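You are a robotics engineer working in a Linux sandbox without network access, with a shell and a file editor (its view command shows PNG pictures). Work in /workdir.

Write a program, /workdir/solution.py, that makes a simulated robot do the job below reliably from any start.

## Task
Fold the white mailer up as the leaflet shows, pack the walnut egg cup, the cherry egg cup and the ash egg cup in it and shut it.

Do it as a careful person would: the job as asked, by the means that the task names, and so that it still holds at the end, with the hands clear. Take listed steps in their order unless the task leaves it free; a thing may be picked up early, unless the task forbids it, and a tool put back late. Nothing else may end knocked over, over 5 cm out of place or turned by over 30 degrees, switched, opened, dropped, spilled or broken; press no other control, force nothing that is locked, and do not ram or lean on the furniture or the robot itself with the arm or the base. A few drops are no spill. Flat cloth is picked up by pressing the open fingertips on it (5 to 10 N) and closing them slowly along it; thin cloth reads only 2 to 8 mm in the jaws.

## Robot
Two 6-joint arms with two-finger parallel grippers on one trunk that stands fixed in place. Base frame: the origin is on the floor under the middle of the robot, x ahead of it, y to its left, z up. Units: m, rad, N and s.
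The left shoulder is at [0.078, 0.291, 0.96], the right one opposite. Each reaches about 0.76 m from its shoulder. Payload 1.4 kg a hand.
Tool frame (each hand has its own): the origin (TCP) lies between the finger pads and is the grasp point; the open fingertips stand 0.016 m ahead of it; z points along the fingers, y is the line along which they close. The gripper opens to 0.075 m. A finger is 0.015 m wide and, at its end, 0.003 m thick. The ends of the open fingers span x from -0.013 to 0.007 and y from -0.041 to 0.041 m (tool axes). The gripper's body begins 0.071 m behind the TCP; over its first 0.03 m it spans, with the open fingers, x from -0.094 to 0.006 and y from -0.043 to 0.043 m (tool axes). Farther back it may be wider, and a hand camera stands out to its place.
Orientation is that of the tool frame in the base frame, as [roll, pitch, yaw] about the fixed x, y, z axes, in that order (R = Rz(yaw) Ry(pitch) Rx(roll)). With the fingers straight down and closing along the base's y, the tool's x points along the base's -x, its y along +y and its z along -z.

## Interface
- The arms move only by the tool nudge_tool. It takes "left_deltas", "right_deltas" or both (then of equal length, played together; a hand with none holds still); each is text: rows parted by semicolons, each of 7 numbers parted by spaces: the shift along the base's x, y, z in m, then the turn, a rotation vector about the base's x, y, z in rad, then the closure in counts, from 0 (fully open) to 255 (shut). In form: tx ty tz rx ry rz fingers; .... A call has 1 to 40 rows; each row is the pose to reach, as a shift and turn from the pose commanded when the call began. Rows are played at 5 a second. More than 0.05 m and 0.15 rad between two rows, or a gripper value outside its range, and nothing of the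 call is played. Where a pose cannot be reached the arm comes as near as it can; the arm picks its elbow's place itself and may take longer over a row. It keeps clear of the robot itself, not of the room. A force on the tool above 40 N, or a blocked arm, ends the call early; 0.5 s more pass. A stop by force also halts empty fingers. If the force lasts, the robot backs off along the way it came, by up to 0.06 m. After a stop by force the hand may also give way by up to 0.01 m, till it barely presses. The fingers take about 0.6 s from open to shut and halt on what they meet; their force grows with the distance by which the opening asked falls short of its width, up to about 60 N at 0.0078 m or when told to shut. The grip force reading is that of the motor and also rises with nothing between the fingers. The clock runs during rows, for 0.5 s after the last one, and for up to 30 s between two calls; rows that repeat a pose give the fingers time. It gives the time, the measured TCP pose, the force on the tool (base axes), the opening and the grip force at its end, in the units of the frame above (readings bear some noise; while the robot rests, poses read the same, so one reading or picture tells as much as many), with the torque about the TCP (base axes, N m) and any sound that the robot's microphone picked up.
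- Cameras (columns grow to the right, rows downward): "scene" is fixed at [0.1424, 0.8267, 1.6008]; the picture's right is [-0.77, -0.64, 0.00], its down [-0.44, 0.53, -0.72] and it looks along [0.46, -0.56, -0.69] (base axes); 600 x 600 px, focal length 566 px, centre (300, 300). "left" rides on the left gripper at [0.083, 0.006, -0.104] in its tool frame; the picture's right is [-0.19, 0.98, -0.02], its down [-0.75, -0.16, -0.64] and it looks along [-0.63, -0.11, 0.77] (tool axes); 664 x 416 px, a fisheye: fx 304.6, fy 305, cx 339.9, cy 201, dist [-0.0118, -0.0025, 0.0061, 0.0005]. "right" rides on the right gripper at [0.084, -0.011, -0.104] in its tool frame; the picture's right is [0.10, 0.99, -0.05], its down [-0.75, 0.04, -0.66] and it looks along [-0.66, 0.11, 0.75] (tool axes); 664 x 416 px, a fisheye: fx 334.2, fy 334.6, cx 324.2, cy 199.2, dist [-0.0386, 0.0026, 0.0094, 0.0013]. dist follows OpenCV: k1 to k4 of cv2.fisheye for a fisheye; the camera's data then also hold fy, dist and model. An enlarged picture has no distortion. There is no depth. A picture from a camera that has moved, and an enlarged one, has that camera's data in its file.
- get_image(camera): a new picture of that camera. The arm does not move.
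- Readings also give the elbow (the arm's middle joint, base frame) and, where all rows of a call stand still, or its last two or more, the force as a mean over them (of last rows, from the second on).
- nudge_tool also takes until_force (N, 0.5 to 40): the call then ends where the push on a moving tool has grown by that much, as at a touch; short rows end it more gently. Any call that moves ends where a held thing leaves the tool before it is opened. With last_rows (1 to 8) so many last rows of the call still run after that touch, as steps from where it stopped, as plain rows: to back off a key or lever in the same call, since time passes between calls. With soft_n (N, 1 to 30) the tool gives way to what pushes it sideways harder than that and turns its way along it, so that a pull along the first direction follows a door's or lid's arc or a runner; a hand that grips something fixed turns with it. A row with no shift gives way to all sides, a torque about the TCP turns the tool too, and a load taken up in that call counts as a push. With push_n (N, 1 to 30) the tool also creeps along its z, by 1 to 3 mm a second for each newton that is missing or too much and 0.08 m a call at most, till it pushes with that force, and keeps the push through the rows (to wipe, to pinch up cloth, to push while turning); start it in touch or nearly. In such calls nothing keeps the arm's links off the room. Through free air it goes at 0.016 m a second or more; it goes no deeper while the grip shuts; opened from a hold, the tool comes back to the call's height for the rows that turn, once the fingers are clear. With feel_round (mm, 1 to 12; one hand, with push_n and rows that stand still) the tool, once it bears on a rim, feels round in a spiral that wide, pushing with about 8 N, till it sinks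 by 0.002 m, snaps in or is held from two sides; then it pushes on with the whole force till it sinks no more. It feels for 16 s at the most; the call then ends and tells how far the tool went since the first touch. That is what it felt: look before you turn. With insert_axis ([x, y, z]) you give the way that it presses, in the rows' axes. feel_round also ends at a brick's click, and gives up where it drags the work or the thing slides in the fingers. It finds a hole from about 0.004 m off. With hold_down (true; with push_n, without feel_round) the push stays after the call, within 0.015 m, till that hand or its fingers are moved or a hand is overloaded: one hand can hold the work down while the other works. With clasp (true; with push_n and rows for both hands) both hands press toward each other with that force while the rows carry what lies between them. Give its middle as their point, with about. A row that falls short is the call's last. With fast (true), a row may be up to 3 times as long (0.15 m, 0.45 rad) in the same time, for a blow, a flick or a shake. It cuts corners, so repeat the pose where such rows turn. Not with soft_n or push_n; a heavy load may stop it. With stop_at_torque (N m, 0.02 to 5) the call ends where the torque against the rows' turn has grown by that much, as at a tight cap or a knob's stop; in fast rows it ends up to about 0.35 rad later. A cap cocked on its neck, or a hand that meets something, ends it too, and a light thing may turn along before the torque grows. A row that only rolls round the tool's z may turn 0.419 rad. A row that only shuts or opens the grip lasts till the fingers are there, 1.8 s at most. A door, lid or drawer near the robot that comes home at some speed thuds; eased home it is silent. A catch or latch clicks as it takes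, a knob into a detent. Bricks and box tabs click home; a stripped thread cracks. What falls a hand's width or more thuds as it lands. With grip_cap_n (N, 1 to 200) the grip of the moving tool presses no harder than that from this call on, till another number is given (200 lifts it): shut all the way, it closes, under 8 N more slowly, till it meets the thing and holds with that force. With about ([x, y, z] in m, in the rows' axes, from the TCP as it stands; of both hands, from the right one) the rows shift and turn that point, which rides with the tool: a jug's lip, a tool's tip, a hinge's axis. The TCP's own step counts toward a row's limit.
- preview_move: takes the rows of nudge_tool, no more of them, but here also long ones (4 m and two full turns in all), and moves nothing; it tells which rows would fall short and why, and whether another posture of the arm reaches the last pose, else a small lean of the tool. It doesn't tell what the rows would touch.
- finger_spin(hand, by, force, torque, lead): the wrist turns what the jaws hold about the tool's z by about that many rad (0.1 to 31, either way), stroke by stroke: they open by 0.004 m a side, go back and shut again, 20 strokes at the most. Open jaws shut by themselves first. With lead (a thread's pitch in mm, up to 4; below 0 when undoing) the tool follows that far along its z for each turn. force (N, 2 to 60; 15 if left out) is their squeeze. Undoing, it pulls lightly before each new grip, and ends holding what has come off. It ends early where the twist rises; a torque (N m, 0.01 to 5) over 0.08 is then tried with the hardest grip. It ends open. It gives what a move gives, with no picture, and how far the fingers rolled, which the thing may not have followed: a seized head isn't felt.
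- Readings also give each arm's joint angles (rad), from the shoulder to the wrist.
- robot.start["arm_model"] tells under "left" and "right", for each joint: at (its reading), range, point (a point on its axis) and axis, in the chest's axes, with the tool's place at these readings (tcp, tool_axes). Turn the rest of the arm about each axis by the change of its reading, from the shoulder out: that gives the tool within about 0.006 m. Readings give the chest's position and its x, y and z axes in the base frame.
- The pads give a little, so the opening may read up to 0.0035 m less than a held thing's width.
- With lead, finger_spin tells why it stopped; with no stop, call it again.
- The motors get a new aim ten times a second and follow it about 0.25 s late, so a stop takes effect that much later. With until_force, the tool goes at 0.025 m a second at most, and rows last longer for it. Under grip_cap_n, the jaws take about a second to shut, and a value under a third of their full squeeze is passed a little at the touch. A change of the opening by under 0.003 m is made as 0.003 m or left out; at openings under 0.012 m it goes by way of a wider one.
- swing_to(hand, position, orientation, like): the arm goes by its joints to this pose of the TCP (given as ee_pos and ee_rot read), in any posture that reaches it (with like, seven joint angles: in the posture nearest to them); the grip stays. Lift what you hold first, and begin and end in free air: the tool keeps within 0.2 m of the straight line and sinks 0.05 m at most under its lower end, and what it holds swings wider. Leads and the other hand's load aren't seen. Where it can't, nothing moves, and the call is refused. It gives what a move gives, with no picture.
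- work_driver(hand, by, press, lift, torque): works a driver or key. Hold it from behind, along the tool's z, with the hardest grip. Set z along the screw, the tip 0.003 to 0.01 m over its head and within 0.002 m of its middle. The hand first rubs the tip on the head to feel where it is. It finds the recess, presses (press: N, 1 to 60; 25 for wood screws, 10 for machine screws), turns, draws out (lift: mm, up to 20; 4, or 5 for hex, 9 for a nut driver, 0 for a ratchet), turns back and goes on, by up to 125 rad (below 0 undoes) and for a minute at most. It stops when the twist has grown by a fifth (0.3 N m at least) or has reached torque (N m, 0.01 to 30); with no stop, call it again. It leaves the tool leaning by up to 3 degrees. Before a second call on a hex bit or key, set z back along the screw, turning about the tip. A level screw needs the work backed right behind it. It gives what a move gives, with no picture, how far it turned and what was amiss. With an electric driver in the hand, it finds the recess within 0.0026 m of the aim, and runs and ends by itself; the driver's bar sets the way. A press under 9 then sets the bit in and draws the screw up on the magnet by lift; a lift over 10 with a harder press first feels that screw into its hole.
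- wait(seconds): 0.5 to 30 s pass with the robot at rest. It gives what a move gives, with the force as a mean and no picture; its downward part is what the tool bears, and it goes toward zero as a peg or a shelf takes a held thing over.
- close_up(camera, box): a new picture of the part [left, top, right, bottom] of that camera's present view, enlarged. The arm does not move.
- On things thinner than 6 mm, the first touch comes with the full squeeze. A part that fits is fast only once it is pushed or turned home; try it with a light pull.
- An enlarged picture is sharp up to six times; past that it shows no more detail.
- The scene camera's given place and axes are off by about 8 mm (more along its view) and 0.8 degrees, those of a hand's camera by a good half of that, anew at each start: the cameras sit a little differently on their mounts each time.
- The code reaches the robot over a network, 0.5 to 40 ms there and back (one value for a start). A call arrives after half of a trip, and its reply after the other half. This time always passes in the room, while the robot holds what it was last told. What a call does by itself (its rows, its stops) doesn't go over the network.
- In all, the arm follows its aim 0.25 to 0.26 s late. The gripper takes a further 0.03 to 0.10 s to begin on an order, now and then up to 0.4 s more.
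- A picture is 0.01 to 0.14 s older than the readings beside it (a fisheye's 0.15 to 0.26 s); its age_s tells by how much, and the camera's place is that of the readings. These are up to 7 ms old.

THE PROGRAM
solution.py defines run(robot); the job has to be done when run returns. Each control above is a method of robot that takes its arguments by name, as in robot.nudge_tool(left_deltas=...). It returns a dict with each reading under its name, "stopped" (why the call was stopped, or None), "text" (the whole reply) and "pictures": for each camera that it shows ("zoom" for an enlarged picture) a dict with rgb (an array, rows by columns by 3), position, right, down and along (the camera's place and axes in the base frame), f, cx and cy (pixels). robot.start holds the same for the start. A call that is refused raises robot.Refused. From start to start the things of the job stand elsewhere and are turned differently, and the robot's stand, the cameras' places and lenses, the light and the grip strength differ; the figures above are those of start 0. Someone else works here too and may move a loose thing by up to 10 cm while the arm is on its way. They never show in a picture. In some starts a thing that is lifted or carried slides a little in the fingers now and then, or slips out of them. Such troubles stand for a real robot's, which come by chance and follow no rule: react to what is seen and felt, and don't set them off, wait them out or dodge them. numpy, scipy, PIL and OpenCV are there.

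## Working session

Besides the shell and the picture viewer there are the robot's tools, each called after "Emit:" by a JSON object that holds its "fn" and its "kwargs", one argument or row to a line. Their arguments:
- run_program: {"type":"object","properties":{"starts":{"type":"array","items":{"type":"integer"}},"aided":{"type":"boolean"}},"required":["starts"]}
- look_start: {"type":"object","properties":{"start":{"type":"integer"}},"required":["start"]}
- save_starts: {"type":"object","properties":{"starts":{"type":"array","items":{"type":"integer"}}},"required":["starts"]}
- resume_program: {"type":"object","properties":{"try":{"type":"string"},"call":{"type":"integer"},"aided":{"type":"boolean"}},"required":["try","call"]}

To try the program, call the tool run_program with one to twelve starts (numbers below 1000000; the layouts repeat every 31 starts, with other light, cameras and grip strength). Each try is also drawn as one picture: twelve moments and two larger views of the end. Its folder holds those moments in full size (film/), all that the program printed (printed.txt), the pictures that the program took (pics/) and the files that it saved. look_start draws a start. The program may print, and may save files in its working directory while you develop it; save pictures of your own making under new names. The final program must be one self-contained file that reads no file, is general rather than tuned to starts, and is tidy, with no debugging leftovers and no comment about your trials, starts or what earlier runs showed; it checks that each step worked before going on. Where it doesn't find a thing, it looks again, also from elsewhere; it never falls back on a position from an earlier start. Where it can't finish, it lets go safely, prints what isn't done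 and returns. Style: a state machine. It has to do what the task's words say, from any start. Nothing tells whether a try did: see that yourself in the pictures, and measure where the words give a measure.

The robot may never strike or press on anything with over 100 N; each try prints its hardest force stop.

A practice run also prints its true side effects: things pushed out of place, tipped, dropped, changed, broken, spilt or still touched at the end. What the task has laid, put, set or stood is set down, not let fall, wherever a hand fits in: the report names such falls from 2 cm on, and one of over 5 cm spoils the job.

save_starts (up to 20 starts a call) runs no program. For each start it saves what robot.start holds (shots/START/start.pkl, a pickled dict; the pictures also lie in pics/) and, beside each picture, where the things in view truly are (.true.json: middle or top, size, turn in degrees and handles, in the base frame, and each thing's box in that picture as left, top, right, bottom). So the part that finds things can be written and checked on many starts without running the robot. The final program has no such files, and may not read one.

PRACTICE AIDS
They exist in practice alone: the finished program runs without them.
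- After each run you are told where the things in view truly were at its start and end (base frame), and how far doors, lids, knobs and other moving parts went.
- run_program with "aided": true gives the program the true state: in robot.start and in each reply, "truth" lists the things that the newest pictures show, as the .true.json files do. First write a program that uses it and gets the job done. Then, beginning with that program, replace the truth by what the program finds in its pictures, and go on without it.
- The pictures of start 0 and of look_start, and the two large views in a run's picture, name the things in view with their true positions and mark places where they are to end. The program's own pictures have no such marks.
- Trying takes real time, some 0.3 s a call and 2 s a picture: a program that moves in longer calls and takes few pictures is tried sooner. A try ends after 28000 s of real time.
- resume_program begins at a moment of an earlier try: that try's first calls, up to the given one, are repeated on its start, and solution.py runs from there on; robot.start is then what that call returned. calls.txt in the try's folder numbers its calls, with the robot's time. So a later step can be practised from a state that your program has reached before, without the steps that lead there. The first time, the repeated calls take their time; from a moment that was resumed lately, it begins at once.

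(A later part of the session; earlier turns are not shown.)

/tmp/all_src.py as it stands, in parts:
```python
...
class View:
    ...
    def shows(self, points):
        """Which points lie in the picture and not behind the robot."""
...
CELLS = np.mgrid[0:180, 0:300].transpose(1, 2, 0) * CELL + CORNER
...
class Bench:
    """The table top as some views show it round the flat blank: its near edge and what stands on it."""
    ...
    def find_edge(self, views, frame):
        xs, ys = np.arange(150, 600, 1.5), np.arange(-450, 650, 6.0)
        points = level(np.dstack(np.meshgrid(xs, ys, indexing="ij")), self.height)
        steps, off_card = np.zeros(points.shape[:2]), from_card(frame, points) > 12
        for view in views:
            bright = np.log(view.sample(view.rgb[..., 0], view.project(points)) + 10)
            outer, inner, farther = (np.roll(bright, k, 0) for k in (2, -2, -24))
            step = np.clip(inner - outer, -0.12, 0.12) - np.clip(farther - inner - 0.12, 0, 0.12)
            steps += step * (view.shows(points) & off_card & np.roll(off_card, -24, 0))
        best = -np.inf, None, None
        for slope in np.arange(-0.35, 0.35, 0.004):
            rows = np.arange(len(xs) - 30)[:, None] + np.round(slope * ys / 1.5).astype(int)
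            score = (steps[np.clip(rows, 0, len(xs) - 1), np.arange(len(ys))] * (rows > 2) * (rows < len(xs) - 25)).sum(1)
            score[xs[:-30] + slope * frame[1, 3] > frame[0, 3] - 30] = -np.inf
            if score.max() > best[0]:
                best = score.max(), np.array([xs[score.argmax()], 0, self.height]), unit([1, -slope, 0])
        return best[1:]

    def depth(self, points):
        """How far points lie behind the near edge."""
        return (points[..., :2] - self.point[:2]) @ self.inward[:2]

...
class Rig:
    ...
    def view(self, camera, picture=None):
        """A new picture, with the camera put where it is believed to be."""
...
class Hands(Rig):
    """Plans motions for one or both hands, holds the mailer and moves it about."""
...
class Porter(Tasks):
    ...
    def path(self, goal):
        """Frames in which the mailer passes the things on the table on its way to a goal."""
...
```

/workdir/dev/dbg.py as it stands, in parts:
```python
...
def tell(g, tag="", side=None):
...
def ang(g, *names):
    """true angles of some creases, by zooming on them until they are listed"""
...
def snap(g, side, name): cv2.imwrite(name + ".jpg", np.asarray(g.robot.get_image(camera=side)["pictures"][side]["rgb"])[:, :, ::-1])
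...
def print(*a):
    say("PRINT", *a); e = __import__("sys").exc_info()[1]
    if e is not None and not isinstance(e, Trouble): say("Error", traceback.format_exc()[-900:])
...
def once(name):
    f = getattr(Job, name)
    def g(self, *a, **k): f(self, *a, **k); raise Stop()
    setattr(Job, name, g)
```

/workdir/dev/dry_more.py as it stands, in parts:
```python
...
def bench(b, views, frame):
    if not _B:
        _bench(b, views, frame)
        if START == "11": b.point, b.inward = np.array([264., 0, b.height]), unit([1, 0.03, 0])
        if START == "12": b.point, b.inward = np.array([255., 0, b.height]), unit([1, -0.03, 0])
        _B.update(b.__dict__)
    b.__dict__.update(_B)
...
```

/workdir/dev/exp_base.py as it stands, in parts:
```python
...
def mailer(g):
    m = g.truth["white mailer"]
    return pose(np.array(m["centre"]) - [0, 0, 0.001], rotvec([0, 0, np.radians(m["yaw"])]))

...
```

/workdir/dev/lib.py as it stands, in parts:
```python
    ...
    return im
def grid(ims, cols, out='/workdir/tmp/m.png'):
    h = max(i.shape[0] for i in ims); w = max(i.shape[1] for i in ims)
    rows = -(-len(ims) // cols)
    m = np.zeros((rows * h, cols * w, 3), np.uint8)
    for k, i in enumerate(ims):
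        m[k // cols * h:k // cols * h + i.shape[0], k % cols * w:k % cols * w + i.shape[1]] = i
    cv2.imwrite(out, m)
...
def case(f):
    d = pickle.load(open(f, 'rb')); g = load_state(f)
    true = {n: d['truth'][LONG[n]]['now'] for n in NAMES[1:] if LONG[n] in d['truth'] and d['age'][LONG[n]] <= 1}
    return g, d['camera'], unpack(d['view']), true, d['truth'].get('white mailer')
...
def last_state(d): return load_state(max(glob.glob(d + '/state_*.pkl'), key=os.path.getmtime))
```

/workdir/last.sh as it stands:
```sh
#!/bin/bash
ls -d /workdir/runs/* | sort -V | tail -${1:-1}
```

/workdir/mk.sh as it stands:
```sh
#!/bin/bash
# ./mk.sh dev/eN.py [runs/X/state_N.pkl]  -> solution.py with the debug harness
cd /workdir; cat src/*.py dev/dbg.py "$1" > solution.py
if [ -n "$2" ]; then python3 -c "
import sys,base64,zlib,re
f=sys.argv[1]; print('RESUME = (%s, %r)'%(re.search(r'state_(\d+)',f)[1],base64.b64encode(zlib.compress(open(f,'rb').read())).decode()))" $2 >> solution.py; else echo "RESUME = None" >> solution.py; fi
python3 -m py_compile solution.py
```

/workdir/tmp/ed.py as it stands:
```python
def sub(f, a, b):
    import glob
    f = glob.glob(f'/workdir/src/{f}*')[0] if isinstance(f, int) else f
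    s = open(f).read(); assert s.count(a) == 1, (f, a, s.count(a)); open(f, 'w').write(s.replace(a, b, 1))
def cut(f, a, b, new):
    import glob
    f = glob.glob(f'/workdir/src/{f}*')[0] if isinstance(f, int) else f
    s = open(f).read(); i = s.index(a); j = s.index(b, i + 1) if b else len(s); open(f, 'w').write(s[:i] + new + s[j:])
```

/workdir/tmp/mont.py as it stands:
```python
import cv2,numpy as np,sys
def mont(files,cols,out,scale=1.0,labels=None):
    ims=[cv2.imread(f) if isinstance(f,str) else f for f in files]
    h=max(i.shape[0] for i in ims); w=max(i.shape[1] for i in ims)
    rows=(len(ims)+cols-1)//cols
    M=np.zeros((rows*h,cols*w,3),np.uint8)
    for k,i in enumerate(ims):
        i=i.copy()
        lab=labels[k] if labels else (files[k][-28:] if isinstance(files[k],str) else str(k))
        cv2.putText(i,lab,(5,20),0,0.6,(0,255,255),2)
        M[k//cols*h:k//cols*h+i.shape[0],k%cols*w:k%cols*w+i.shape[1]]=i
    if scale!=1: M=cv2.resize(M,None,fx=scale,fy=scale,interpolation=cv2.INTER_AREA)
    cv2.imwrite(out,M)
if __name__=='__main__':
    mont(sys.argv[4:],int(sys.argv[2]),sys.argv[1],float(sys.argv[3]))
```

```bash
cd /workdir && cat > tmp/e1.py <<'E'
import sys; sys.path.insert(0,'/workdir/tmp')
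from ed import *
sub(45,"steps += step * (view.shows(points) & off_card & np.roll(off_card, -24, 0))","steps += step * (view.shows(points) & view.shows(points - 36 * X) & off_card & np.roll(off_card, -24, 0))")
E
python3 tmp/e1.py
cat > tmp/b2.py <<'E'
import sys; sys.path.insert(0,'/workdir/dev')
from lib import *
seen=set()
for f in sorted(glob.glob('/workdir/runs/0[67]*/v001s.pkl'))[::-1]:
    d=os.path.dirname(f); n=d.split('start')[1]
    if n in seen: continue
    seen.add(n)
    g,cam,v,true,m=case(f)
    b=Bench([v],g.mailer.frame)
    try: h=last_state(d); fin=f"{h.bench.point[0]:.0f},{h.bench.inward[1]*57.3:.1f}"
    except Exception as e: fin='?'
    print(n, f"{b.point[0]:.0f},{b.inward[1]*57.3:.1f} final {fin} nearest taken depth {b.depth(CELLS[b.taken]).min():.0f}",end=' | ')
E
OMP_NUM_THREADS=1 python3 tmp/b2.py
```

```text
76 291,-4.7 final 165,0.8 nearest taken depth 310 | 75 262,-4.9 final 274,-4.5 nearest taken depth 184 | 74 330,-1.3 final 346,-0.1 nearest taken depth 244 | 73 280,6.9 final 264,5.4 nearest taken depth 276 | 71 334,-6.3 final 338,-6.7 nearest taken depth 262 | 70 351,6.5 final 360,7.2 nearest taken depth 219 | 68 309,0.3 final 302,3.1 nearest taken depth 503 | 66 310,2.2 final 304,1.9 nearest taken depth 350 | 65 350,8.1 final 326,6.7 nearest taken depth 227 | 64 324,-1.9 final 340,-1.5 nearest taken depth 314 | 63 333,0.1 final 336,0.1 nearest taken depth 263 | 62 364,3.8 final 156,0.6 nearest taken depth 324 | 9 312,-6.3 final 338,-6.5 nearest taken depth 253 | 46 344,-6.9 final 358,-6.9 nearest taken depth 235 | 45 288,-5.1 final 284,-5.1 nearest taken depth 324 | 43 334,-0.8 final 346,-0.3 nearest taken depth 245 | 42 280,7.2 final 260,5.4 nearest taken depth 275 | 41 279,-5.4 final 288,-4.7 nearest taken depth 329 | 38 291,4.5 final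 285,4.2 nearest taken depth 284 | 36 288,6.0 final 294,6.7 nearest taken depth 317 | 35 294,1.0 final 298,1.5 nearest taken depth 314 | 33 348,-1.7 final 340,-1.3 nearest taken depth 316 | 31 351,3.1 final 368,2.4 nearest taken depth 323 | 15 346,-7.2 final 360,-7.4 nearest taken depth 235 | 8 356,6.7 final 358,7.2 nearest taken depth 213 | 6 298,3.1 final 300,2.6 nearest taken depth 294 | 5 272,6.0 final 294,6.7 nearest taken depth 313 | 3 334,7.2 final 326,6.5 nearest taken depth 220 | 13 260,-4.7 final 273,-4.5 nearest taken depth 25 | 10 288,-3.8 final 288,-4.0 nearest taken depth 323 | 1 334,0.6 final 336,0.3 nearest taken depth 255 | 0 388,4.5 final 366,2.2 nearest taken depth 319 | 4 303,2.4 final 300,1.7 nearest taken depth 315 | 2 336,-2.4 final 340,-1.7 nearest taken depth 353 | 12 320,-1.3 final 345,-0.6 nearest taken depth 249 | 11 272,5.8 final 260,4.9 nearest taken depth 271 | 14 328,-4.2 final 284,-4.9 nearest taken depth 302 | 
```

```bash
cd /workdir && cat src/65_moves.py src/68_tasks.py
```

```text
class Moves(Hands):
    """The motions that fold the mailer, each as a list of keys."""

    def pressing(self, side, spot, toward, lean, camera):
        """The shut fingertips press on a spot of the flat card."""
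        r = attitude(side, toward, lean, camera)
        corner = TIP + X * 6 * np.clip(-8 * r[2, 0], -1, 1)
        tool = self.mailer.frame @ tip_at([SIGN[side] * spot[0], spot[1], CARD], r, corner)
        ways = [Way(shifted(tool, Z * 70), pace=25), Way(shifted(tool, Z * 10), pace=15), Way(tool, pace=5),
                Way(tool, force=-18 * Z)]
        return [Key(way, self.mailer, ()) for way in ways]

    def dragging(self, side, frames, spot, lean):
        """The shut fingertips press on the flat card and slide it through the frames; they creep ahead on it."""
        points = np.array([apply(frame, [*spot, CARD]) for frame in frames])
        home = (self.arms[side].chain.points[0] - points[0]) * [1, 1, 0]
        r = leaning(home if lean > 35 else -SIGN[side] * Y, lean, home)
        tool = tip_at(points[0], r, TIP + X * 6 * np.clip(-8 * r[2, 0], -1, 1))
        ways = [Way(shifted(tool, Z * 60), pace=25), Way(shifted(tool, Z * 8), pace=15), Way(tool, pace=4), Way(tool, 0, -6.5 * Z)]
        for step in np.diff(points, axis=0):
            ways.append(Way(shifted(ways[-1].pose, 1.15 * step), 0, 3.6 * step / max(np.linalg.norm(step), 4) - 6.5 * Z))
        return [Key(way, self.mailer, ()) for way in ways]

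    def pinching(self, side, name, states, spot, heading, flip):
        """The jaws pass round a panel, shut and lead it through the states; the grip is given as for the right side."""
        s = SIGN[side]
        along = turn(Z, 90 + s * (heading - 90)) @ X
        middle = 2 * CARD if name.endswith("outer") else CARD / 2
        grip = tip_at([s * spot[0], spot[1], middle], axes(along, s * flip * np.cross(Z, along)))
        tools = [state.placement(name) @ grip for state in states]
        tools[0] = about(apply(tools[0], TIP), rotvec(np.cross(tools[0][:3, 1], tools[1][:3, 1]))) @ tools[0]
        ways = [Way(tools[0] @ pose(-45 * Z), 36, pace=15), Way(tools[0], 36), Way(tools[0], 14)] + [Way(t) for t in tools]
        touching = moving(name) + [PANELS[name].parent] + [other for other in NAMES if other.endswith("ear")]
        return [Key(way, state, touching) for way, state in zip(ways, states[:1] * 3 + states)]

    def clamping(self, side, name, angles, spot, heading, flip, down):
        """The jaws pinch an upright panel, set some creases by it and bear down."""
        keys = self.pinching(side, name, [self.mailer, self.mailer.folded(angles)], spot, heading, flip)
        return keys + [keys[-1]._replace(way=keys[-1].way._replace(force=-down * Z))]

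    def forking(self, x, toward, tilt, lean, goal):
        """One open finger reaches under the overhanging front wall and folds it up."""
        r = turn(X, lean) @ leaning(toward * X, tilt, toward * X)
        corner = TIP + [6 * np.sign(tilt), -OPEN / 2 * np.sign(r[1, 1]), 0]
        frame, panel, down = self.mailer.frame, PANELS["front"], turn(X, lean) @ -Z

        def key(angle, push=0.0, lift=1.2, off=(0, 0, 0), pace=5):
            out, depth = turn(panel.axis, angle) @ panel.out, np.interp(angle, [0, 45], [OPEN * down[1], 9])
            point = panel.at + x * X + WALL * out + depth * (down if angle < 90 - lean else -out) + off
            force = lift * np.cross(panel.axis, out) - push * out
            return Key(Way(frame @ tip_at(point, r, corner), OPEN, frame[:3, :3] @ force, pace),
                       self.mailer.folded({"front": angle}), moving("front"))

        return [key(0, 0, 0, [0, -10, 40], 15), key(0, 0, -2.5, [0, -10, 0]), key(0, 5, -2.5), key(15, 4.5), key(30, 3.5),
                key(45, 2.5), key(65, 1), key(90), key(goal), key(70, 0, 0, [0, -3, 3]), key(70, 0, 0, [0, -6, 50], 12)]

    def sweeping(self, crease, spot, angles, first, last):
        """The shut fingers push a panel round its crease, while the hand turns from one attitude to another."""
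        keys = []
        for share, angle in zip(np.linspace(0, 1, len(angles)), angles):
            state = self.mailer.folded({crease: angle})
            r = self.mailer.frame[:3, :3] @ rotvec(share * logrot(last @ first.T)) @ first
            tool = backed(state, crease, spot, r)
            sunk = self.mailer.frame[2, 3] + CARD - apply(tool, FINGER_SKIN)[:, 2].min()
            keys.append(Key(Way(shifted(tool, max(sunk, 0) * Z), pace=6), state, [crease]))
        return [Key(Way(keys[0].way.pose @ pose(-65 * Z), pace=15), self.mailer, ())] + keys

    def swinging(self, side, spot, heading, first, middle, last):
        """The jaws pinch a wing of the rolled blank and swing the back wall over by it."""
        name, now = side + " wing", self.mailer.angles["back"]
        states = [self.mailer.rolled(side, 12).folded({name: first}) if now < 20 else self.mailer] * 2
        for back, lid in ((20, 0), (55, -12), (85, -22), (110, -32), (130, -42), (150, -52), (82, -15)):
            wing = np.interp(back, [20, 60, 105], [max(12, first), middle, last])
            states.append(self.mailer.folded({"back": back, "lid": lid, name: wing}) if now < back else self.mailer)
        keys = self.pinching(side, name, states, spot, heading, 1)
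        for k, key in enumerate(keys[6:-1], 6):
            force = key.mailer.placement("back")[:3, 2] * key.mailer.angles["back"] / 50
            keys[k] = key._replace(way=key.way._replace(force=force))
        return [withdrawn(keys[0], 25)._replace(mailer=self.mailer)] + keys + [withdrawn(keys[-1], 48)]

    def wiping(self, side, tilt):
        """The fingers scoop up a side flap; one keeps the outer wall upright while the other rolls the inner wall in."""
        s, keys = SIGN[side], []
        names = [f"{side} {part}" for part in ("outer", "top", "inner", "front ear", "back ear")]
        for x, z, lean, gap, inward, down, outer, inner in (
                (235, 80, 55, 0, 0, 0, 0, 0), (222, 30, 55, 0, 0, 0, 0, 0), (183, 32, 55, 0, 0, 0, 20, 0),
                (174, 42, 55, 0, 0, 0, 28, 0), (158, 60, 45, 10, 0, 0, 45, 0), (128, 90, 30, 48, 0, 0, 68, 4),
                (88, 96, 30, 48, 0.5, 0, 85, 10), (60, 83, 30, 52, 1, 1, 90, 25), (48, 57, 30, 54, 0, 1.5, 90, 45),
                (59, 29, 15, 38, 0, 1.5, 90, 67), (68, 18, 0, 28, 0, 2, 90, 80), (70, 6, 0, 26, 0, 2, 90, 82)):
            r = turn(Y, s * lean) @ attitude(side, 90, tilt, 90)
            tool = self.mailer.frame @ tip_at([s * x, -5, z], r, TIP + [6, -gap / 2 * np.sign(r[0, 1]) * s, 0])
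            way = Way(tool, gap, self.mailer.frame[:3, :3] @ [-s * inward, 0, -down], 5)
            keys.append(Key(way, self.mailer.folded(dict(zip(names, (outer, inner, inner)))), names))
        return keys

    def straddling(self, side, tilt):
        """The jaws come down over a doubled wall."""
        key = self.wiping(side, tilt)[-1]
        return [withdrawn(key, 85), key]

    def seating(self, side, lean, tilt):
        """The flank of the shut fingers presses on the inner edge of a doubled wall's top."""
        r = turn(Y, SIGN[side] * lean) @ attitude(side, 90, tilt, 90)
        tool = self.mailer.frame @ tip_at([SIGN[side] * 85.5, 0, 56.5], r, np.array([-4, -5 * np.sign(r[2, 1]), -1]))
        ways = [Way(shifted(tool, 45 * Z)), Way(shifted(tool, 6 * Z))] + [Way(tool, force=-force * Z, pace=3) for force in (4, 9)]
        return [Key(way, self.mailer, [name for name in NAMES if name.startswith(side)]) for way in ways]

    def twisting(self, side, name, path, spot, heading):
        """The jaws pinch a flap of the lid and lead it along a path of lid and flap angles."""
        states = [self.mailer.folded({"lid": lid, name: max(flap, min(self.mailer.angles[name], 60))}) for lid, flap in path]
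        keys = self.pinching(side, name, [self.mailer] + states, spot, heading, 1)
        return keys + [withdrawn(keys[-1], 48)]

    def squeezing(self, side, goal, heading, lean, flip):
        """The jaws squeeze a wing toward the lid."""
        name, s = side + " wing", SIGN[side]
        along, now = turn(Z, 90 + s * (heading - 90)) @ X, self.mailer.angles[name]
        r = self.mailer.placement("lid")[:3, :3] @ turn(Y, s * lean) @ axes(along, s * flip * np.cross(Z, along))
        steps = [(now - 20, 22), (now, 18), (max(now, 90), 14), (125, 8), (goal, 0), (120, 8), (90, 20)]
        keys = [caged(self.mailer.folded({name: angle}), name, (s * 116, 185), r, slack) for angle, slack in steps]
        return [withdrawn(keys[0], 30)] + keys + [withdrawn(keys[-1], 50)]

    def astride(self, side, tilt, name, table):
        """The jaws astride the tuck flap's crease, one fingertip on a spot of the lid or the flap. Each row has the lid's
        and the flap's angle, the hand's lean, that spot, the gap, and the force toward the lid's hinge and downward."""
        keys = []
        for lid, tuck, lean, spot, gap, inward, down in table:
            state, r = self.mailer.folded({"lid": lid, "tuck": tuck}), turn(X, lean) @ attitude(side, 0, tilt, 0)
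            finger = np.sign(r[1, 1]) * (1 if name == "lid" else -1)
            tool = backed(state, name, (0, spot), state.frame[:3, :3] @ r, finger) @ pose(-finger * gap / 2 * Y)
            keys.append(Key(Way(tool, gap, -inward * state.placement("lid")[:3, 1] - down * Z, 4), state, NAMES))
        return keys

    def catching(self, side, tilt, back):
        """A fingertip, leaning forward so that it bites, folds the tuck flap in; the other one swings behind the lid."""
        lid, tuck = self.mailer.angles["lid"], self.mailer.angles["tuck"]
        keys = self.astride(side, tilt, "tuck", [
            (lid, tuck - 15, lid + 39, 264, 47, 0, 0), (lid, tuck, lid + 39, 264, 47, 0, 0),
            (lid + 3, 80, lid + 39, 264, 47, 1.5, 0), (lid + 7, 100, lid + 39, 263, 47, 1.5, 0),
            (-20, 101, back, 261, 47, 1.3, 0), (-16, 108, back, 258, 40, 1.3, 0), (-8, 116, -30, 257, 36, 1.5, 0),
            (5, 118, -25, 256, 36, 2, 0)])
        return [withdrawn(keys[0], 30)] + keys

    def shutting(self, side, tilt):
        """The jaws lead the caught flap in behind the front wall and open; the rear finger pushes the lid home."""
        return self.astride(side, tilt, "lid", [
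            (22, 118, -8, 197, 36, 2, 0), (38, 118, 8, 197, 36, 2, 0), (50, 118, 20, 197, 36, 1, 0),
            (64, 118, 34, 197, 36, 0, 0), (77, 118, 47, 197, 36, 0, 0), (77, 110, 35, 197, 39, 0, 0.5),
            (77, 100, 22, 197, 43, 0, 1), (77, 100, 12, 197, 48, 0, 1), (79, 100, 12, 197, 61, 0, 1),
            (90, 90, 12, 197, 61, 0, 1), (90, 90, 12, 197, 61, 0, 6)])

    def gripping(self, foot, roll, lean, gap):
        """The open jaws come down round a cup."""
        toward = turn(Z, roll) @ X
        tool = tip_at(foot + CUP_GRIP * Z, leaning(toward, lean, toward), PAD)
        return [Key(Way(shifted(tool, up * Z), gap, pace=pace), self.mailer, ()) for up, pace in ((70, 15), (30, 10), (0, 6))]


class Tasks(Moves):
    """Each fold as a motion with its options, and the ways to hold the mailer meanwhile."""
    TRAY_HOLDS = [("front", {"front": 94}, (x, -95), heading, -1, 7) for x, heading in ((45, 135), (35, 145), (45, 125))]

    def presses(self, *spots):
        return [(spot, toward, lean, camera) for lean in (25, 38, 12) for spot in spots for toward in (30, 0, 65)
                for camera in (90, 45, 135)]

    def carry_task(self, side, frames):
        def motion(heading):
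            lifted = [shifted(frame, 4 * Z) for frame in [self.mailer.frame, *frames]]
            states = [Mailer(frame, self.mailer.angles) for frame in [self.mailer.frame, *lifted, frames[-1]]]
            keys = self.pinching(side, "front", states, (45, -82), heading, -1)
            return keys + [withdrawn(keys[-1], 48)]

        return Task(side, motion, [(110,), (125,), (140,), (90,)])

    def fork_task(self, side):
        s = SIGN[side]
        options = [(s * 50, s * toward, tilt * toward, lean, 118) for lean in (14, 11, 9) for toward in (1, -1) for tilt in (15, 30)]
        return Task(side, self.forking, options, self.pressing, self.presses((50, -15), (70, 10)))

    def front_task(self, side):
        def motion(lean, back):
            r, angles = attitude(side, 0, lean, 0), np.linspace(max(self.mailer.angles["front"] - 15, 35), 165, 9)
            return self.sweeping("front", (SIGN[side] * 60, -100), angles, turn(X, back) @ r, turn(X, 12) @ r)

        options = [(lean, back) for back in (12, 4, -4) for lean in (25, 35, 15)]
        return Task(side, motion, options, self.pressing, self.presses((50, 25), (70, 35)))

    def back_tasks(self, side):
        """While the wing of a flat blank is taken, the front wall is held; while the wall is swung, the flat card."""
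        options = [(spot, heading, *wing) for wing in ((15, 0, -15), (15, 5, -8))
                   for spot, heading in (((95, 190), 195), ((95, 190), 180), ((90, 165), 195))]
        task = Task(side, functools.partial(self.swinging, side), options, self.pressing, self.presses((130, -20)))
        if self.mailer.angles["back"] >= 20:
            return [task]
        pinches = [("front", {}, (45, -80), heading, -1, 0) for heading in (110, 125, 140)]
        return [task._replace(brace=self.clamping, holds=pinches, roll=12, during=slice(7)), task._replace(during=slice(6, None))]

    def ear_task(self, side, wall):
        name = f"{side} {wall} ear"

        def motion(first, last):
            return self.sweeping(name, (SIGN[side] * 130, 76 if wall == "back" else -72),
                                 np.linspace(self.mailer.angles[name] - 20 - min(self.doubt[name], 10), 155, 7), attitude(side, *first), attitude(side, *last))

        options = {"front": [((toward, 30, camera), (20, 32, 80)) for camera in (10, 30) for toward in (40, 20, 0)],
                   "back": [((25, 52, 118), (75, 40, 95)), ((25, 52, 118), (55, 36, 95)), ((15, 42, 100), (40, 33, 95))]}
        holds = [("front", {"front": 76}, (45, -92), heading, -1, 4) for heading in (110, 125, 135)]
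        return Task(side, motion, options[wall], self.clamping, holds)

    def upright_task(self, side, goal):
        options = [("front", {"front": goal}, (45, -92), heading, -1, 5) for heading in (110, 125, 135)]
        return Task(side, functools.partial(self.clamping, side), options)

    def wall_task(self, side, first):
        other = OTHER[side]
        holds = [(other + " outer", {}, (112, 0), heading, 1, 8) for heading in (160, 145, 175)]
        if first:
            ear = other + " back ear"
            holds = [(ear, {"back": 90, ear: 90}, (122, 93), heading, 1, 8) for heading in (235, 225, 245)]
        return Task(side, functools.partial(self.wiping, side), [(20,), (10,), (30,)], self.clamping, holds, 11)

    def straddle_task(self, side):
        return Task(side, functools.partial(self.straddling, side), [(20,), (10,), (30,)])

    def seat_task(self, side):
        return Task(side, functools.partial(self.seating, side), [(lean, tilt) for lean in (52, 45) for tilt in (15, 25, 5)])

    def wing_task(self, side):
        path = [(8, 0), (8, 30), (8, 60), (8, 90), (8, 115), (4, 62)]
        return Task(side, functools.partial(self.twisting, side, side + " wing", path, (106, 188)), [(225,), (210,), (240,)],
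                    self.clamping, self.TRAY_HOLDS)

    def squeeze_task(self, side, goal):
        options = [(heading, lean, flip) for lean in (10, 0, -10) for heading in (210, 225) for flip in (1, -1)]
        return Task(side, functools.partial(self.squeezing, side, goal), options, self.clamping, self.TRAY_HOLDS)

    def tuck_task(self, side):
        """Under a lid that leans forward there is no room at the front wall; then a side wall is held down."""
        path = [(0, 20), (-25, 60), (-45, 95), (-60, 115), (-33, 62)]
        task = Task(side, functools.partial(self.twisting, side, "tuck", path, (25, 252)), [(225,), (240,), (255,)],
                    self.clamping, self.TRAY_HOLDS)
        return task if self.mailer.angles["lid"] < 9 else task._replace(brace=self.seating, holds=self.seat_task(side).options)

    def lid_task(self, side):
        def motion(lean):
            r = attitude(side, 0, lean, 90)
            keys = self.sweeping("lid", (0, 205), np.linspace(self.mailer.angles["lid"] - 5, 90, 3), r, r)
            return [key._replace(touching=NAMES) for key in keys + [keys[-1]._replace(way=keys[-1].way._replace(force=-7 * Z))]]

        return Task(side, motion, [(15,), (30,)])

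    def shut_task(self, side):
        def motion(tilt, back):
            return self.catching(side, tilt, back) + self.shutting(side, tilt)

        return Task(side, motion, [(45, -36), (45, -30), (52, -30)], self.clamping, self.TRAY_HOLDS, 0, slice(9))
```

```bash
cd /workdir && python3 log.py 073_start68 "MARK fold_walls" 5000
```

```text
# fold_walls t=0 call 194; 203l front=88; 212r back=90;  !! 219 row 4 (right hand): LEFT;  !! 221 row 2 (right hand): LEFT; 236r ro=90 rt=73/88 ri=105/92 @402,62,-92; 238r ri=105/99; 244r back=77 rbe=85/95 ro=52/89 rt=52/87 ri=59/99; 259r(FAILED) rbe=94 rt=57/88 ri=54/99 @418,75,-93; 262r(0.68); 267r(FAILED); 268l(FAILED); 273r rfe=90/74 rt=50/88 ri=63/99; 288r(0.70) rt=57/88 ri=56/99 @432,99,-97; 290r ro=52/57; 292r(0.69) ro=52; 294r(0.69); 296r(0.67); 302l rfe=88? ro=59? rt=72? ri=100?; 307r back=89 ro=51? rt=57/73 ri=56/100; 327r back=77 rt=50/41 ri=63/72 @437,114,-95; 335r back=90; 355r back=77 @439,124,-95; 363r back=90; 383r back=77 @442,140,-93; 392r back=90; 412r back=77/81 lid=-21/-26 rt=50/46 @444,156,-92; 420r back=89 ri=63/67; 
PRINT fold_walls: the right arm can't reach; 435s rbe=99/93 rt=51/64 ri=67/55 @442,174,-92; 439r back=77/81 rbe=94 rt=51/56 ri=62;  search_cups [[480, -400], [394, -399], [568, -400]] edge 302,3.1; 446r back=89; 
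PRINT fold_walls: the right arm can't reach; 
PRINT Not done: fold walls, fold wings, fold tuck, pack, shut, check lid, leave; 
# end call 461;
```

```bash
cd /workdir && awk '/MARK fold_walls/,0' runs/073_start68/out.txt | cut -c1-210 | head -50; ls runs/073_start68 | tr '\n' ' ' | cut -c1-1500; cd runs/073_start68; python3 ../../tmp/mont.py ../../tmp/m.png 2 0.9 v212r.jpg v236r.jpg v244r.jpg v327r.jpg v335r.jpg v355r.jpg
```

```text
=== MARK fold_walls t=0 real=770 call 194
[197] look l 0.89x359 0.2s box=[402  41 733],-90,0 est=[404.6  40.3 731.9],-90.1  lbe=88/88
[203] look l 0.87x488 0.7s box=[400  40 733],-90,0 est=[402.6  39.8 731.9],-90.3  front=88/89
-- fold_walls 203
[207] look l 0.88x305 0.2s box=[400  40 733],-90,0 est=[402.7  40.  731.9],-90.3  lid=-20/-20 rbe=93/94
[212] look r 0.89x318 0.2s box=[398  43 733],-90,0 est=[402.   40.2 732. ],-90.6  back=90/91 lbe=91/90~3
   !! 219 stopped in row 4 (right hand): the held thing left the tool; the commanded pose is now the measured one
   !! 221 stopped in row 2 (right hand): the held thing left the tool; the commanded pose is now the measured one
[236] look r 0.88x504 2.0s box=[402  62 733],-92,0 est=[405.4  60.8 732.1],-92.3  lfe=91/90 lbe=88/87 lw=?/0 rbe=90/95 ro=90/90~12 rt=73/88 ri=105/92~12
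[238] look r 0.80x453 10.6s box=[402  62 733],-92,0 est=[406.3  60.2 732.2],-92.4  lfe=?/88 rbe=90/95~4 ro=90/88 rt=73/88~4 ri=105/99~4
-- fold_walls 238
[240] look r 0.87x396 0.1s box=[402  62 733],-92,0 est=[406.1  60.5 732.2],-92.6  rfe=90/88 rbe=90/95~5 rt=73/87~3 ri=105/99~3
[244] look r 0.85x430 1.0s box=[402  62 733],-92,0 est=[406.2  61.7 732.4],-92.0  back=77/79 lid=-21/-23 lfe=91/90 rbe=85/95~5 ro=52/89 rt=52/87~3 ri=59/99~3
-- fold_walls 244
[246] look r 0.81x447 0.8s box=[402  62 733],-92,0 est=[408.6  58.  732.6],-92.3  front=87/87 rbe=85/95~5 ro=52/89~2 rt=52/88~2 ri=59/99~2
[259] look r FAILED 4.3s box=[418  75 733],-93,0 est=[408.6  58.  732.6],-92.3  rbe=94/95~5 ro=52/89~3 rt=57/88~3 ri=54/99~3
[260] look s 0.86x166 0.2s box=[418  75 733],-93,0 est=[420.8  72.6 732.7],-92.9  ro=52/89~3 rt=57/88~3 ri=54/99~3
[262] look r 0.68x546 2.0s box=[418  75 733],-93,0 est=[422.7  71.9 732.7],-93.3  lid=-21/-21 ro=52/89~4 rt=57/88~3 ri=54/99~3
[264] look r 0.77x515 6.4s box=[418  75 733],-93,0 est=[422.2  73.4 732.7],-93.1  ro=52/89~8 rt=57/88~8 ri=54/99~8
-- fold_walls 264
[267] look r FAILED 2.6s box=[418  75 733],-93,0 est=[422.2  73.4 732.7],-93.1  ro=52/89~8 rt=57/88~8 ri=54/99~8
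[268] look l FAILED 2.4s box=[418  75 733],-93,0 est=[422.2  73.4 732.7],-93.1  ro=52/89~8 rt=57/88~8 ri=54/99~8
[269] look s 0.87x550 0.8s box=[418  75 733],-93,0 est=[421.4  73.4 732.8],-93.3  ro=52/89~9 rt=57/88~9 ri=54/99~9
[273] look r 0.84x461 2.4s box=[417  73 733],-93,0 est=[419.2  72.2 732.9],-93.4  rfe=90/74 ro=52/89~9 rt=50/88~9 ri=63/99~9
-- fold_walls 273
[275] look r 0.78x492 3.0s box=[417  73 733],-93,0 est=[420.8  71.9 732.9],-93.5  rfe=90/73 ro=52/89~9 rt=50/88~9 ri=63/99~9
[288] look r 0.70x566 3.7s box=[432  99 733],-97,0 est=[433.9  98.  733. ],-97.2  rfe=90/74 ro=52/89~9 rt=57/88~9 ri=56/99~9
[290] look r 0.78x470 2.4s box=[432  99 733],-97,0 est=[434.2  97.3 732.9],-97.2  rfe=90/76 ro=52/57 rt=57/88~6 ri=56/98~6
[292] look r 0.69x632 5.8s box=[432  99 733],-97,0 est=[434.4  98.1 733. ],-97.2  rfe=90/76~8 ro=52/51 rt=57/88~8 ri=56/98~8
[294] look r 0.69x474 6.1s box=[432  99 733],-97,0 est=[434.9  98.4 733. ],-97.2  tuck=-0/2~2 lw=1/2 rfe=90/76~9 rt=57/88~9 ri=56/98~9 rw=-8/-5
[296] look r 0.67x548 5.5s box=[432  99 733],-97,0 est=[433.7  97.9 733. ],-97.5  back=77/77 rfe=90/76~9 ro=?/53 rt=57/88~9 ri=56/98~9
-- fold_walls 296
[302] look l 0.86x384 1.3s box=[432  99 733],-97,0 est=[437.1  97.3 732.9],-97.4  tuck=-0/0 rfe=?/88 ro=?/59 rt=?/72~3 ri=?/100~4 rw=?/-7
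[307] look r 0.81x344 1.7s box=[432  99 733],-97,0 est=[435.9  97.3 732.9],-96.8  back=89/90 lbe=90/90~3 ro=?/51 rt=57/73~3 ri=56/100~4
[327] look r 0.88x570 2.3s box=[437 114 733],-95,0 est=[442.4 112.7 733.1],-95.8  back=77/79 lbe=88/87 rfe=91/90 ro=?/53 rt=50/41 ri=63/72
-- fold_walls 327
[330] look l 0.91x344 0.1s box=[437 114 733],-95,0 est=[441.2 112.1 733.2],-95.7  front=88/89 rbe=94/93 ro=?/51
[335] look r 0.92x345 0.1s box=[438 114 733],-96,0 est=[440.4 112.6 733.2],-95.9  back=90/90 lbe=91/90~3 rt=50/42 ri=63/72
[355] look r 0.90x595 2.9s box=[439 124 733],-95,0 est=[442.2 122.1 733.2],-95.6  back=77/78 lbe=88/89 ro=52/53 rt=50/43 ri=63/70
-- fold_walls 355
[359] look l 0.91x370 0.1s box=[439 124 733],-95,0 est=[442.5 122.7 733.2],-95.2  ri=63/70
[363] look r 0.93x365 0.1s box=[440 124 733],-94,0 est=[443.6 122.  733.1],-94.3  back=90/90 lbe=90/90~3 ro=?/51 rt=50/44 ri=63/70
[383] look r 0.90x573 1.5s box=[442 140 733],-93,0 est=[446.8 137.3 733.3],-93.4  back=77/78 lbe=?/88 li=?/2 lw=?/0 ro=52/53 rt=50/44 ri=63/69
-- fold_walls 383
[387] look l 0.91x356 0.1s box=[442 140 733],-93,0 est=[446.1 138.1 733.3],-93.3  lbe=88/88 lt=1/2
[392] look r 0.91x345 0.1s box=[441 139 733],-93,0 est=[445.2 136.8 733.3],-93.3  back=90/90 lbe=90/90~3 ro=?/51 rt=50/44 ri=63/69
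[412] look r 0.89x645 4.4s box=[444 156 733],-92,0 est=[446.  154.3 733.3],-92.9  back=77/81 lid=-21/-26 lbe=88/89 rfe=91/87 rt=50/46 ri=63/68
-- fold_walls 412
[415] look l 0.91x389 0.1s box=[444 156 733],-92,0 est=[447.9 153.7 733.3],-92.6  back=77/78 lid=-21/-22 rfe=?/89
[420] look r 0.91x349 0.2s box=[443 155 733],-92,0 est=[446.5 154.  733.3],-93.0  back=89/90 lbe=91/90~3 rt=50/46 ri=63/67
c034.jpg c034.pkl c036.jpg c036.pkl c038.jpg c038.pkl c046.jpg c046.pkl c049.jpg c049.pkl c056.jpg c056.pkl c058.jpg c058.pkl c066.jpg c066.pkl calls.txt film film.png out.txt pics printed.txt solution.py state_101.pkl state_133.pkl state_155.pkl state_166.pkl state_185.pkl state_194.pkl state_203.pkl state_238.pkl state_244.pkl state_264.pkl state_273.pkl state_296.pkl state_3.pkl state_327.pkl state_355.pkl state_36.pkl state_383.pkl state_412.pkl state_439.pkl state_46.pkl state_461.pkl state_56.pkl state_66.pkl state_87.pkl v001s.jpg v001s.pkl v005l.jpg v005l.pkl v007l.jpg v007l.pkl v010l.jpg v010l.pkl v013l.jpg v013l.pkl v016l.jpg v016l.pkl v020r.jpg v020r.pkl v022r.jpg v022r.pkl v024r.jpg v024r.pkl v026r.jpg v026r.pkl v029r.jpg v029r.pkl v032s.jpg v032s.pkl v068l.jpg v068l.pkl v070r.jpg v070r.pkl v077r.jpg v077r.pkl v079l.jpg v079l.pkl v082r.jpg v082r.pkl v087r.jpg v087r.pkl v091l.jpg v091l.pkl v094r.jpg v094r.pkl v101r.jpg v101r.pkl v105r.jpg v105r.pkl v110r.jpg v110r.pkl v112l.jpg v112l.pkl v116r.jpg v116r.pkl v123l.jpg v123l.pkl v131r.jpg v131r.pkl v133r.jpg v133r.pkl v137l.jpg v137l.pkl v142l.jpg v142l.pkl v145r.jpg v145r.pkl v149l.jpg v149l.pkl v155l.jpg v155l.pkl v159l.jpg v159l.pkl v166l.jpg v166l.pkl v173l.jpg v173l.pkl v179r.jpg v179r.pkl v185r.jpg v185r.pkl v187r.jpg v187r.pkl v194r.jpg v194r.pkl v197l.jpg v197l.pkl v203l.jpg v203l.pkl v207l.jpg v207l.pkl v212r.jpg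 v212r.pkl v236r.jpg v236r.pkl v238r.jpg v238r.pkl v240r.jpg v240r.pkl v244r.jpg v244r.pkl v246r.
```

View /workdir/tmp/m.png

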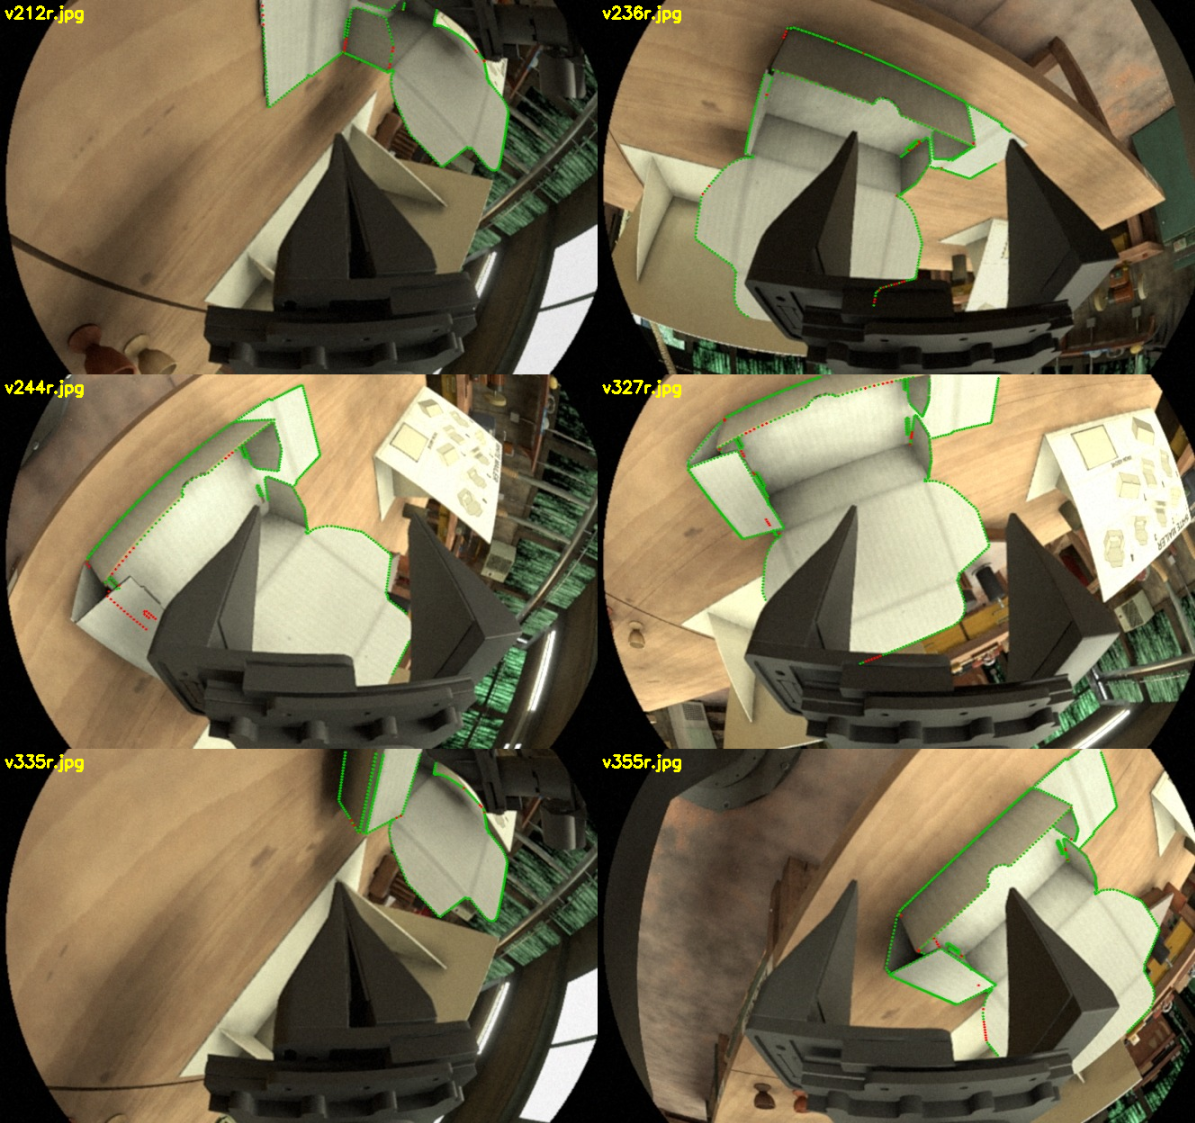

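```bash
cd /workdir && for d in runs/07[023]_start*; do echo -n "$(basename $d): "; awk '/MARK fold_walls/,/MARK fold_wings/' $d/out.txt | grep -a "click\|^-- fold_walls\|MARK fold_w" | sed 's/.*MARK fold_walls.*call /W/; s/.*MARK fold_wings.*call /E/; s/-- fold_walls /|/; s/ *!! \([0-9]*\).*heard: */\1:/; s/click/c/g' | cut -c1-20 | tr '\n' ' '; echo; done; sed -n 213,240p runs/073_start68/calls.txt | cut -c1-150
```

```text
070_start0: 
070_start1: W181 |191 |222 225:c, c |228 |256 259:c, c |262 E262 
070_start10: W234 |242 272:c, c |284 304:c, c |311 E311 
070_start13: W195 |203 |237 240:c, c |243 263:c, c |276 E276 
070_start15: 
070_start3: W188 |198 |228 231:c, c |234 257:c, c |264 E264 
070_start5: W189 |197 |230 233:c, c |236 |269 272:c, c |275 E275 
070_start6: W190 |198 |228 234:c, c |239 |268 272:c, c |277 E277 
070_start8: W196 |204 |234 239:c, c |242 |272 277:c, c |280 E280 
070_start9: 
072_start15: W190 |199 |231 234:c, c |239 |271 274:c, c |277 E277 
072_start31: 
072_start33: W208 |218 240:c, c |248 266:c, c |279 E279 
072_start35: W198 |207 |240 244:c, c |250 |281 284:c, c |289 E289 
072_start36: W193 |202 |235 238:c, c |241 265:c, c |272 E272 
072_start38: W185 |194 |226 229:c, c |232 258:c, c |265 E265 
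072_start41: W232 |242 |272 276:c, c |279 |311 314:c, c |317 E317 
072_start42: W196 |205 229:c, c |237 |275 279:c, c |282 E282 
072_start43: W197 |206 |239 243:c, c |246 272:c, c |276 E276 
072_start45: W245 |255 277:c, c |285 309:c, c |316 E316 
072_start46: W191 |200 217:c, c |230 251:c, c |261 E261 
072_start9: W234 |243 264:c, c |272 296:c, c |305 E305 
073_start62: 
073_start63: W191 |200 222:c, c |231 |259 263:c, c |266 E266 
073_start64: W209 |218 |250 253:c, c |256 |288 292:c, c |295 E295 
073_start65: W203 |213 |245 248:c, c |253 |284 287:c, c |292 E292 
073_start66: W185 |195 |226 |232 |249 252:c, c |261 281:c, c |289 E289 
073_start68: W194 |203 |238 |244 |264 |273 |296 |327 |355 |383 |412 |439 
073_start70: W192 |204 |233 236:c, c |241 |272 275:c, c |280 E280 
073_start71: W207 |216 |249 252:c, c |255 279:c, c |286 E286 
073_start73: W201 |210 236:c, c |243 264:c, c |272 E272 
073_start74: W185 |194 217:c, c |226 249:c, c |257 E257 
073_start75: W198 |208 232:c, c |237 |269 272:c, c |277 E277 
073_start76: 
213 696.0 s nudge_tool
214 697.5 s nudge_tool
215 700.3 s nudge_tool
216 701.8 s nudge_tool
217 710.5 s nudge_tool
218 712.0 s nudge_tool
219 713.5 s nudge_tool
220 714.2 s nudge_tool
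221 716.0 s nudge_tool
222 716.9 s nudge_tool
223 719.0 s nudge_tool
224 722.1 s nudge_tool
225 730.5 s nudge_tool
226 731.2 s swing_to
227 732.2 s nudge_tool
228 733.4 s nudge_tool
229 734.6 s nudge_tool
230 736.2 s nudge_tool
231 737.8 s nudge_tool
232 739.5 s nudge_tool
233 743.2 s nudge_tool
234 745.6 s nudge_tool
235 746.3 s swing_to
236 746.3 s get_image
237 754.2 s nudge_tool
238 754.2 s get_image
239 766.8 s nudge_tool
240 766.8 s get_image
```

```bash
cd /workdir && cat > dev/t.py <<'E'
STOP = "fold_wings"
_f = Hands.follow
N3 = ("right outer", "right top", "right inner", "back", "front")
def follow(g, side, keys, **o):
    if side == "right" and len(keys) in (2, 8):
        for k in keys:
            _f(g, side, [k]); tell(g, ang(g, *N3), side); snap(g, side, f"s{g.robot.n}")
    else: _f(g, side, keys, **o)
Hands.follow = follow
once("wipe_wall")
E
./mk.sh dev/t.py runs/073_start68/state_327.pkl
```

```text
(no output)
```

Emit:
{"fn": "resume_program", "kwargs": {
  "try": "073_start68",
  "call": 327,
  "aided": true
}}

```text
start 68: the program ran to its end; ended at 1082 s after 99 calls; force stops 0; side effects: order box right inner is still touched; picture: runs/074_start68/film.png
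truly, at the start (base frame, m): white mailer middle [0.419, 0.201, 0.733], turned -73.0 degrees; walnut egg cup middle [0.352, -0.091, 0.754], turned -35.0 degrees; white mailer inside top [0.423, 0.202, 0.734], turned -73.0 degrees; cherry egg cup middle [0.502, -0.1, 0.754], turned -165.0 degrees; ash egg cup middle [0.396, -0.042, 0.754], turned -10.0 degrees; white mailer front wall middle [0.338, 0.176, 0.733], turned to 0.0 degrees (shut 90.0, open 0.0); white mailer left front ear middle [0.305, 0.286, 0.733], turned to -0.0 degrees (shut 90.0, open 0.0); white mailer right front ear middle [0.372, 0.067, 0.733], turned to -0.0 degrees (shut 90.0, open 0.0); white mailer left outer wall middle [0.384, 0.314, 0.733], turned to 0.0 degrees (shut 90.0, open 0.0); white mailer right outer wall middle [0.453, 0.088, 0.733], turned to 0.0 degrees (shut 90.0, open 0.0); white mailer back wall middle [0.501, 0.226, 0.733], turned to -0.0 degrees (shut 90.0, open 0.0); white mailer left wall top middle [0.376, 0.342, 0.733], turned to 0.0 degrees (shut 90.0, open 0.0); white mailer right wall top middle [0.462, 0.06, 0.733], turned to 0.0 degrees (shut 90.0, open 0.0); white mailer left inner wall middle [0.367, 0.37, 0.733], turned to 0.0 degrees (shut 90.0, open 0.0); white mailer left back ear middle [0.466, 0.335, 0.733], turned to 0.0 degrees (shut 90.0, open 0.0); white mailer right inner wall middle [0.47, 0.033, 0.733], turned to 0.0 degrees (shut 90.0, open 0.0)
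truly, at the end (base frame, m): white mailer middle [0.439, 0.121, 0.733], turned -94.0 degrees; white mailer inside top [0.443, 0.121, 0.734], turned -94.0 degrees; cherry egg cup middle [0.476, -0.396, 0.754], turned -165.0 degrees; ash egg cup middle [0.563, -0.396, 0.754], turned -9.0 degrees; white mailer right inner wall middle [0.432, 0.025, 0.785], turned to 67.0 degrees (shut 90.0, open 0.0); white mailer right wall top middle [0.43, -0.001, 0.778], turned to 50.7 degrees (shut 90.0, open 0.0); white mailer right front ear middle [0.399, 0.037, 0.759], turned to 92.5 degrees (shut 90.0, open 0.0); white mailer right outer wall middle [0.431, 0.014, 0.754], turned to 52.8 degrees (shut 90.0, open 0.0); white mailer right back ear middle [0.467, 0.033, 0.76], turned to 94.6 degrees (shut 90.0, open 0.0); white mailer right lid wing middle [0.52, 0.012, 0.84], turned to -7.7 degrees (shut 90.0, open 0.0); white mailer front wall middle [0.38, 0.126, 0.759], turned to 87.5 degrees (shut 90.0, open 0.0); white mailer back wall middle [0.499, 0.117, 0.76], turned to 86.6 degrees (shut 90.0, open 0.0); white mailer lid middle [0.524, 0.115, 0.839], turned to -21.2 degrees (shut 90.0, open 0.0); white mailer left front ear middle [0.412, 0.211, 0.759], turned to 91.0 degrees (shut 90.0, open 0.0); white mailer left back ear middle [0.48, 0.207, 0.76], turned to 88.6 degrees (shut 90.0, open 0.0); white mailer tuck flap middle [0.558, 0.112, 0.913], turned to -0.0 degrees (shut 90.0, open 0.0)
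truly, parts that move: white mailer front wall turns from 90 (shut) to 0 (open) degrees: 0 at the start, 0 to 145.3 on the way, 87.5 at the end; white mailer left front ear turns from 90 (shut) to 0 (open) degrees: -0 at the start, -17.6 to 153.7 on the way, 91 at the end; white mailer right front ear turns from 90 (shut) to 0 (open) degrees: -0 at the start, -17.6 to 152.9 on the way, 92.5 at the end; white mailer left outer wall turns from 90 (shut) to 0 (open) degrees: 0 at the start, 0 to 9.1 on the way, 0.7 at the end; white mailer right outer wall turns from 90 (shut) to 0 (open) degrees: 0 at the start, 0 to 90.5 on the way, 52.8 at the end; white mailer back wall turns from 90 (shut) to 0 (open) degrees: -0 at the start, -0.5 to 91.8 on the way, 86.6 at the end; white mailer left wall top turns from 90 (shut) to 0 (open) degrees: 0 at the start, -0.1 to 2.6 on the way, 1 at the end; white mailer right wall top turns from 90 (shut) to 0 (open) degrees: 0 at the start, -0.1 to 102.8 on the way, 50.7 at the end
```

```bash
cd /workdir && cut -c1-230 $(./last.sh)/out.txt; cd $(./last.sh); python3 /workdir/tmp/mont.py /workdir/tmp/m.png 3 0.65 $(ls s*.jpg | grep -v state | sed -n 3,11p)
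```

```text
-- fold_walls 327
[330] look l 0.91x346 0.1s box=[437 114 733],-95,0 est=[441.  112.7 733.2],-95.6  front=88/89 rbe=94/93 ro=?/51
[335] look r 0.92x343 0.1s box=[437 115 733],-95,0 est=[440.1 113.7 733.2],-95.8  back=90/90 lbe=91/90~3 rt=50/42 ri=63/72
[339] ro=? rt=50 ri=63 back=90 front=87 r tip=[236.1  -0.7  79.8] aim=[236.7   0.6  81.2] F=[ 1.  1. -0.] o=0 box=[437 115 733],-95,0 
[344] ro=52 rt=50 ri=? back=90 front=87 r tip=[223.4   1.5  30.9] aim=[223.7   0.6  31.2] F=[ 0. -0.  0.] o=0 box=[437 115 733],-95,0 
[350] ro=52 rt=50 ri=63 back=90 front=? r tip=[184.1   0.3  33.1] aim=[184.7   0.6  33.2] F=[ 0. -1.  2.] o=0 box=[437 116 750],-95,10  lo=8
[355] ro=52 rt=50 ri=63 back=90 front=? r tip=[175.2  -0.2  43.2] aim=[175.7   0.6  43.2] F=[-1. -0. -0.] o=0 box=[437 116 750],-95,10 
[361] ro=52 rt=50 ri=63 back=90 front=? r tip=[161.7   1.   57.3] aim=[163.    0.6  57.9] F=[-0. -0. -1.] o=10 box=[435 114 733],-95,0  lo=1
[366] ro=52 rt=50 ri=63 back=90 front=? r tip=[149.1   1.2  80.2] aim=[149.8   0.6  79.8] F=[-1.  0. -1.] o=48 box=[435 114 733],-95,0 
[374] ro=52 rt=50 ri=63 back=? front=? r tip=[108.    0.9  86.2] aim=[109.8   0.6  85.8] F=[ 1. -1. -0.] o=48 box=[435 114 733],-95,0 
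[382] ro=52 rt=54 ri=63 back=? front=? r tip=[82.3 -2.3 70.7] aim=[83.5  0.6 71.8] F=[-0. -0.  1.] o=52 box=[435 114 733],-95,0  rt=54
[390] ro=50 rt=80 ri=36 back=? front=? r tip=[78.5  0.2 67.8] aim=[72.4  0.6 45.3] F=[ 8. -5. 16.] o=55 box=[435 115 733],-95,0  rfe=98 rbe=97 ro=50 rt=80 ri=36
[398] ro=52 rt=80 ri=36 back=? front=? r tip=[75.9  2.8 59.8] aim=[77.9  0.6 26.1] F=[ 6. -6. 17.] o=38 box=[438 121 733],-94,0  rfe=105 rbe=107 ro=52
[406] ro=58 rt=38 ri=79 back=? front=? r tip=[76.   2.6 58.2] aim=[82.   0.6 20.1] F=[ 4. -4. 14.] o=28 box=[438 122 733],-94,0  rfe=124 rbe=128 ro=58 rt=38 ri=79
[414] ro=60 rt=33 ri=84 back=? front=? r tip=[74.2  3.2 56.9] aim=[83.   0.6  8.1] F=[ 3. -4. 18.] o=24 box=[438 122 733],-94,0  rfe=130 rbe=134 ro=60 rt=33 ri=84
=== MARK end call 426
```

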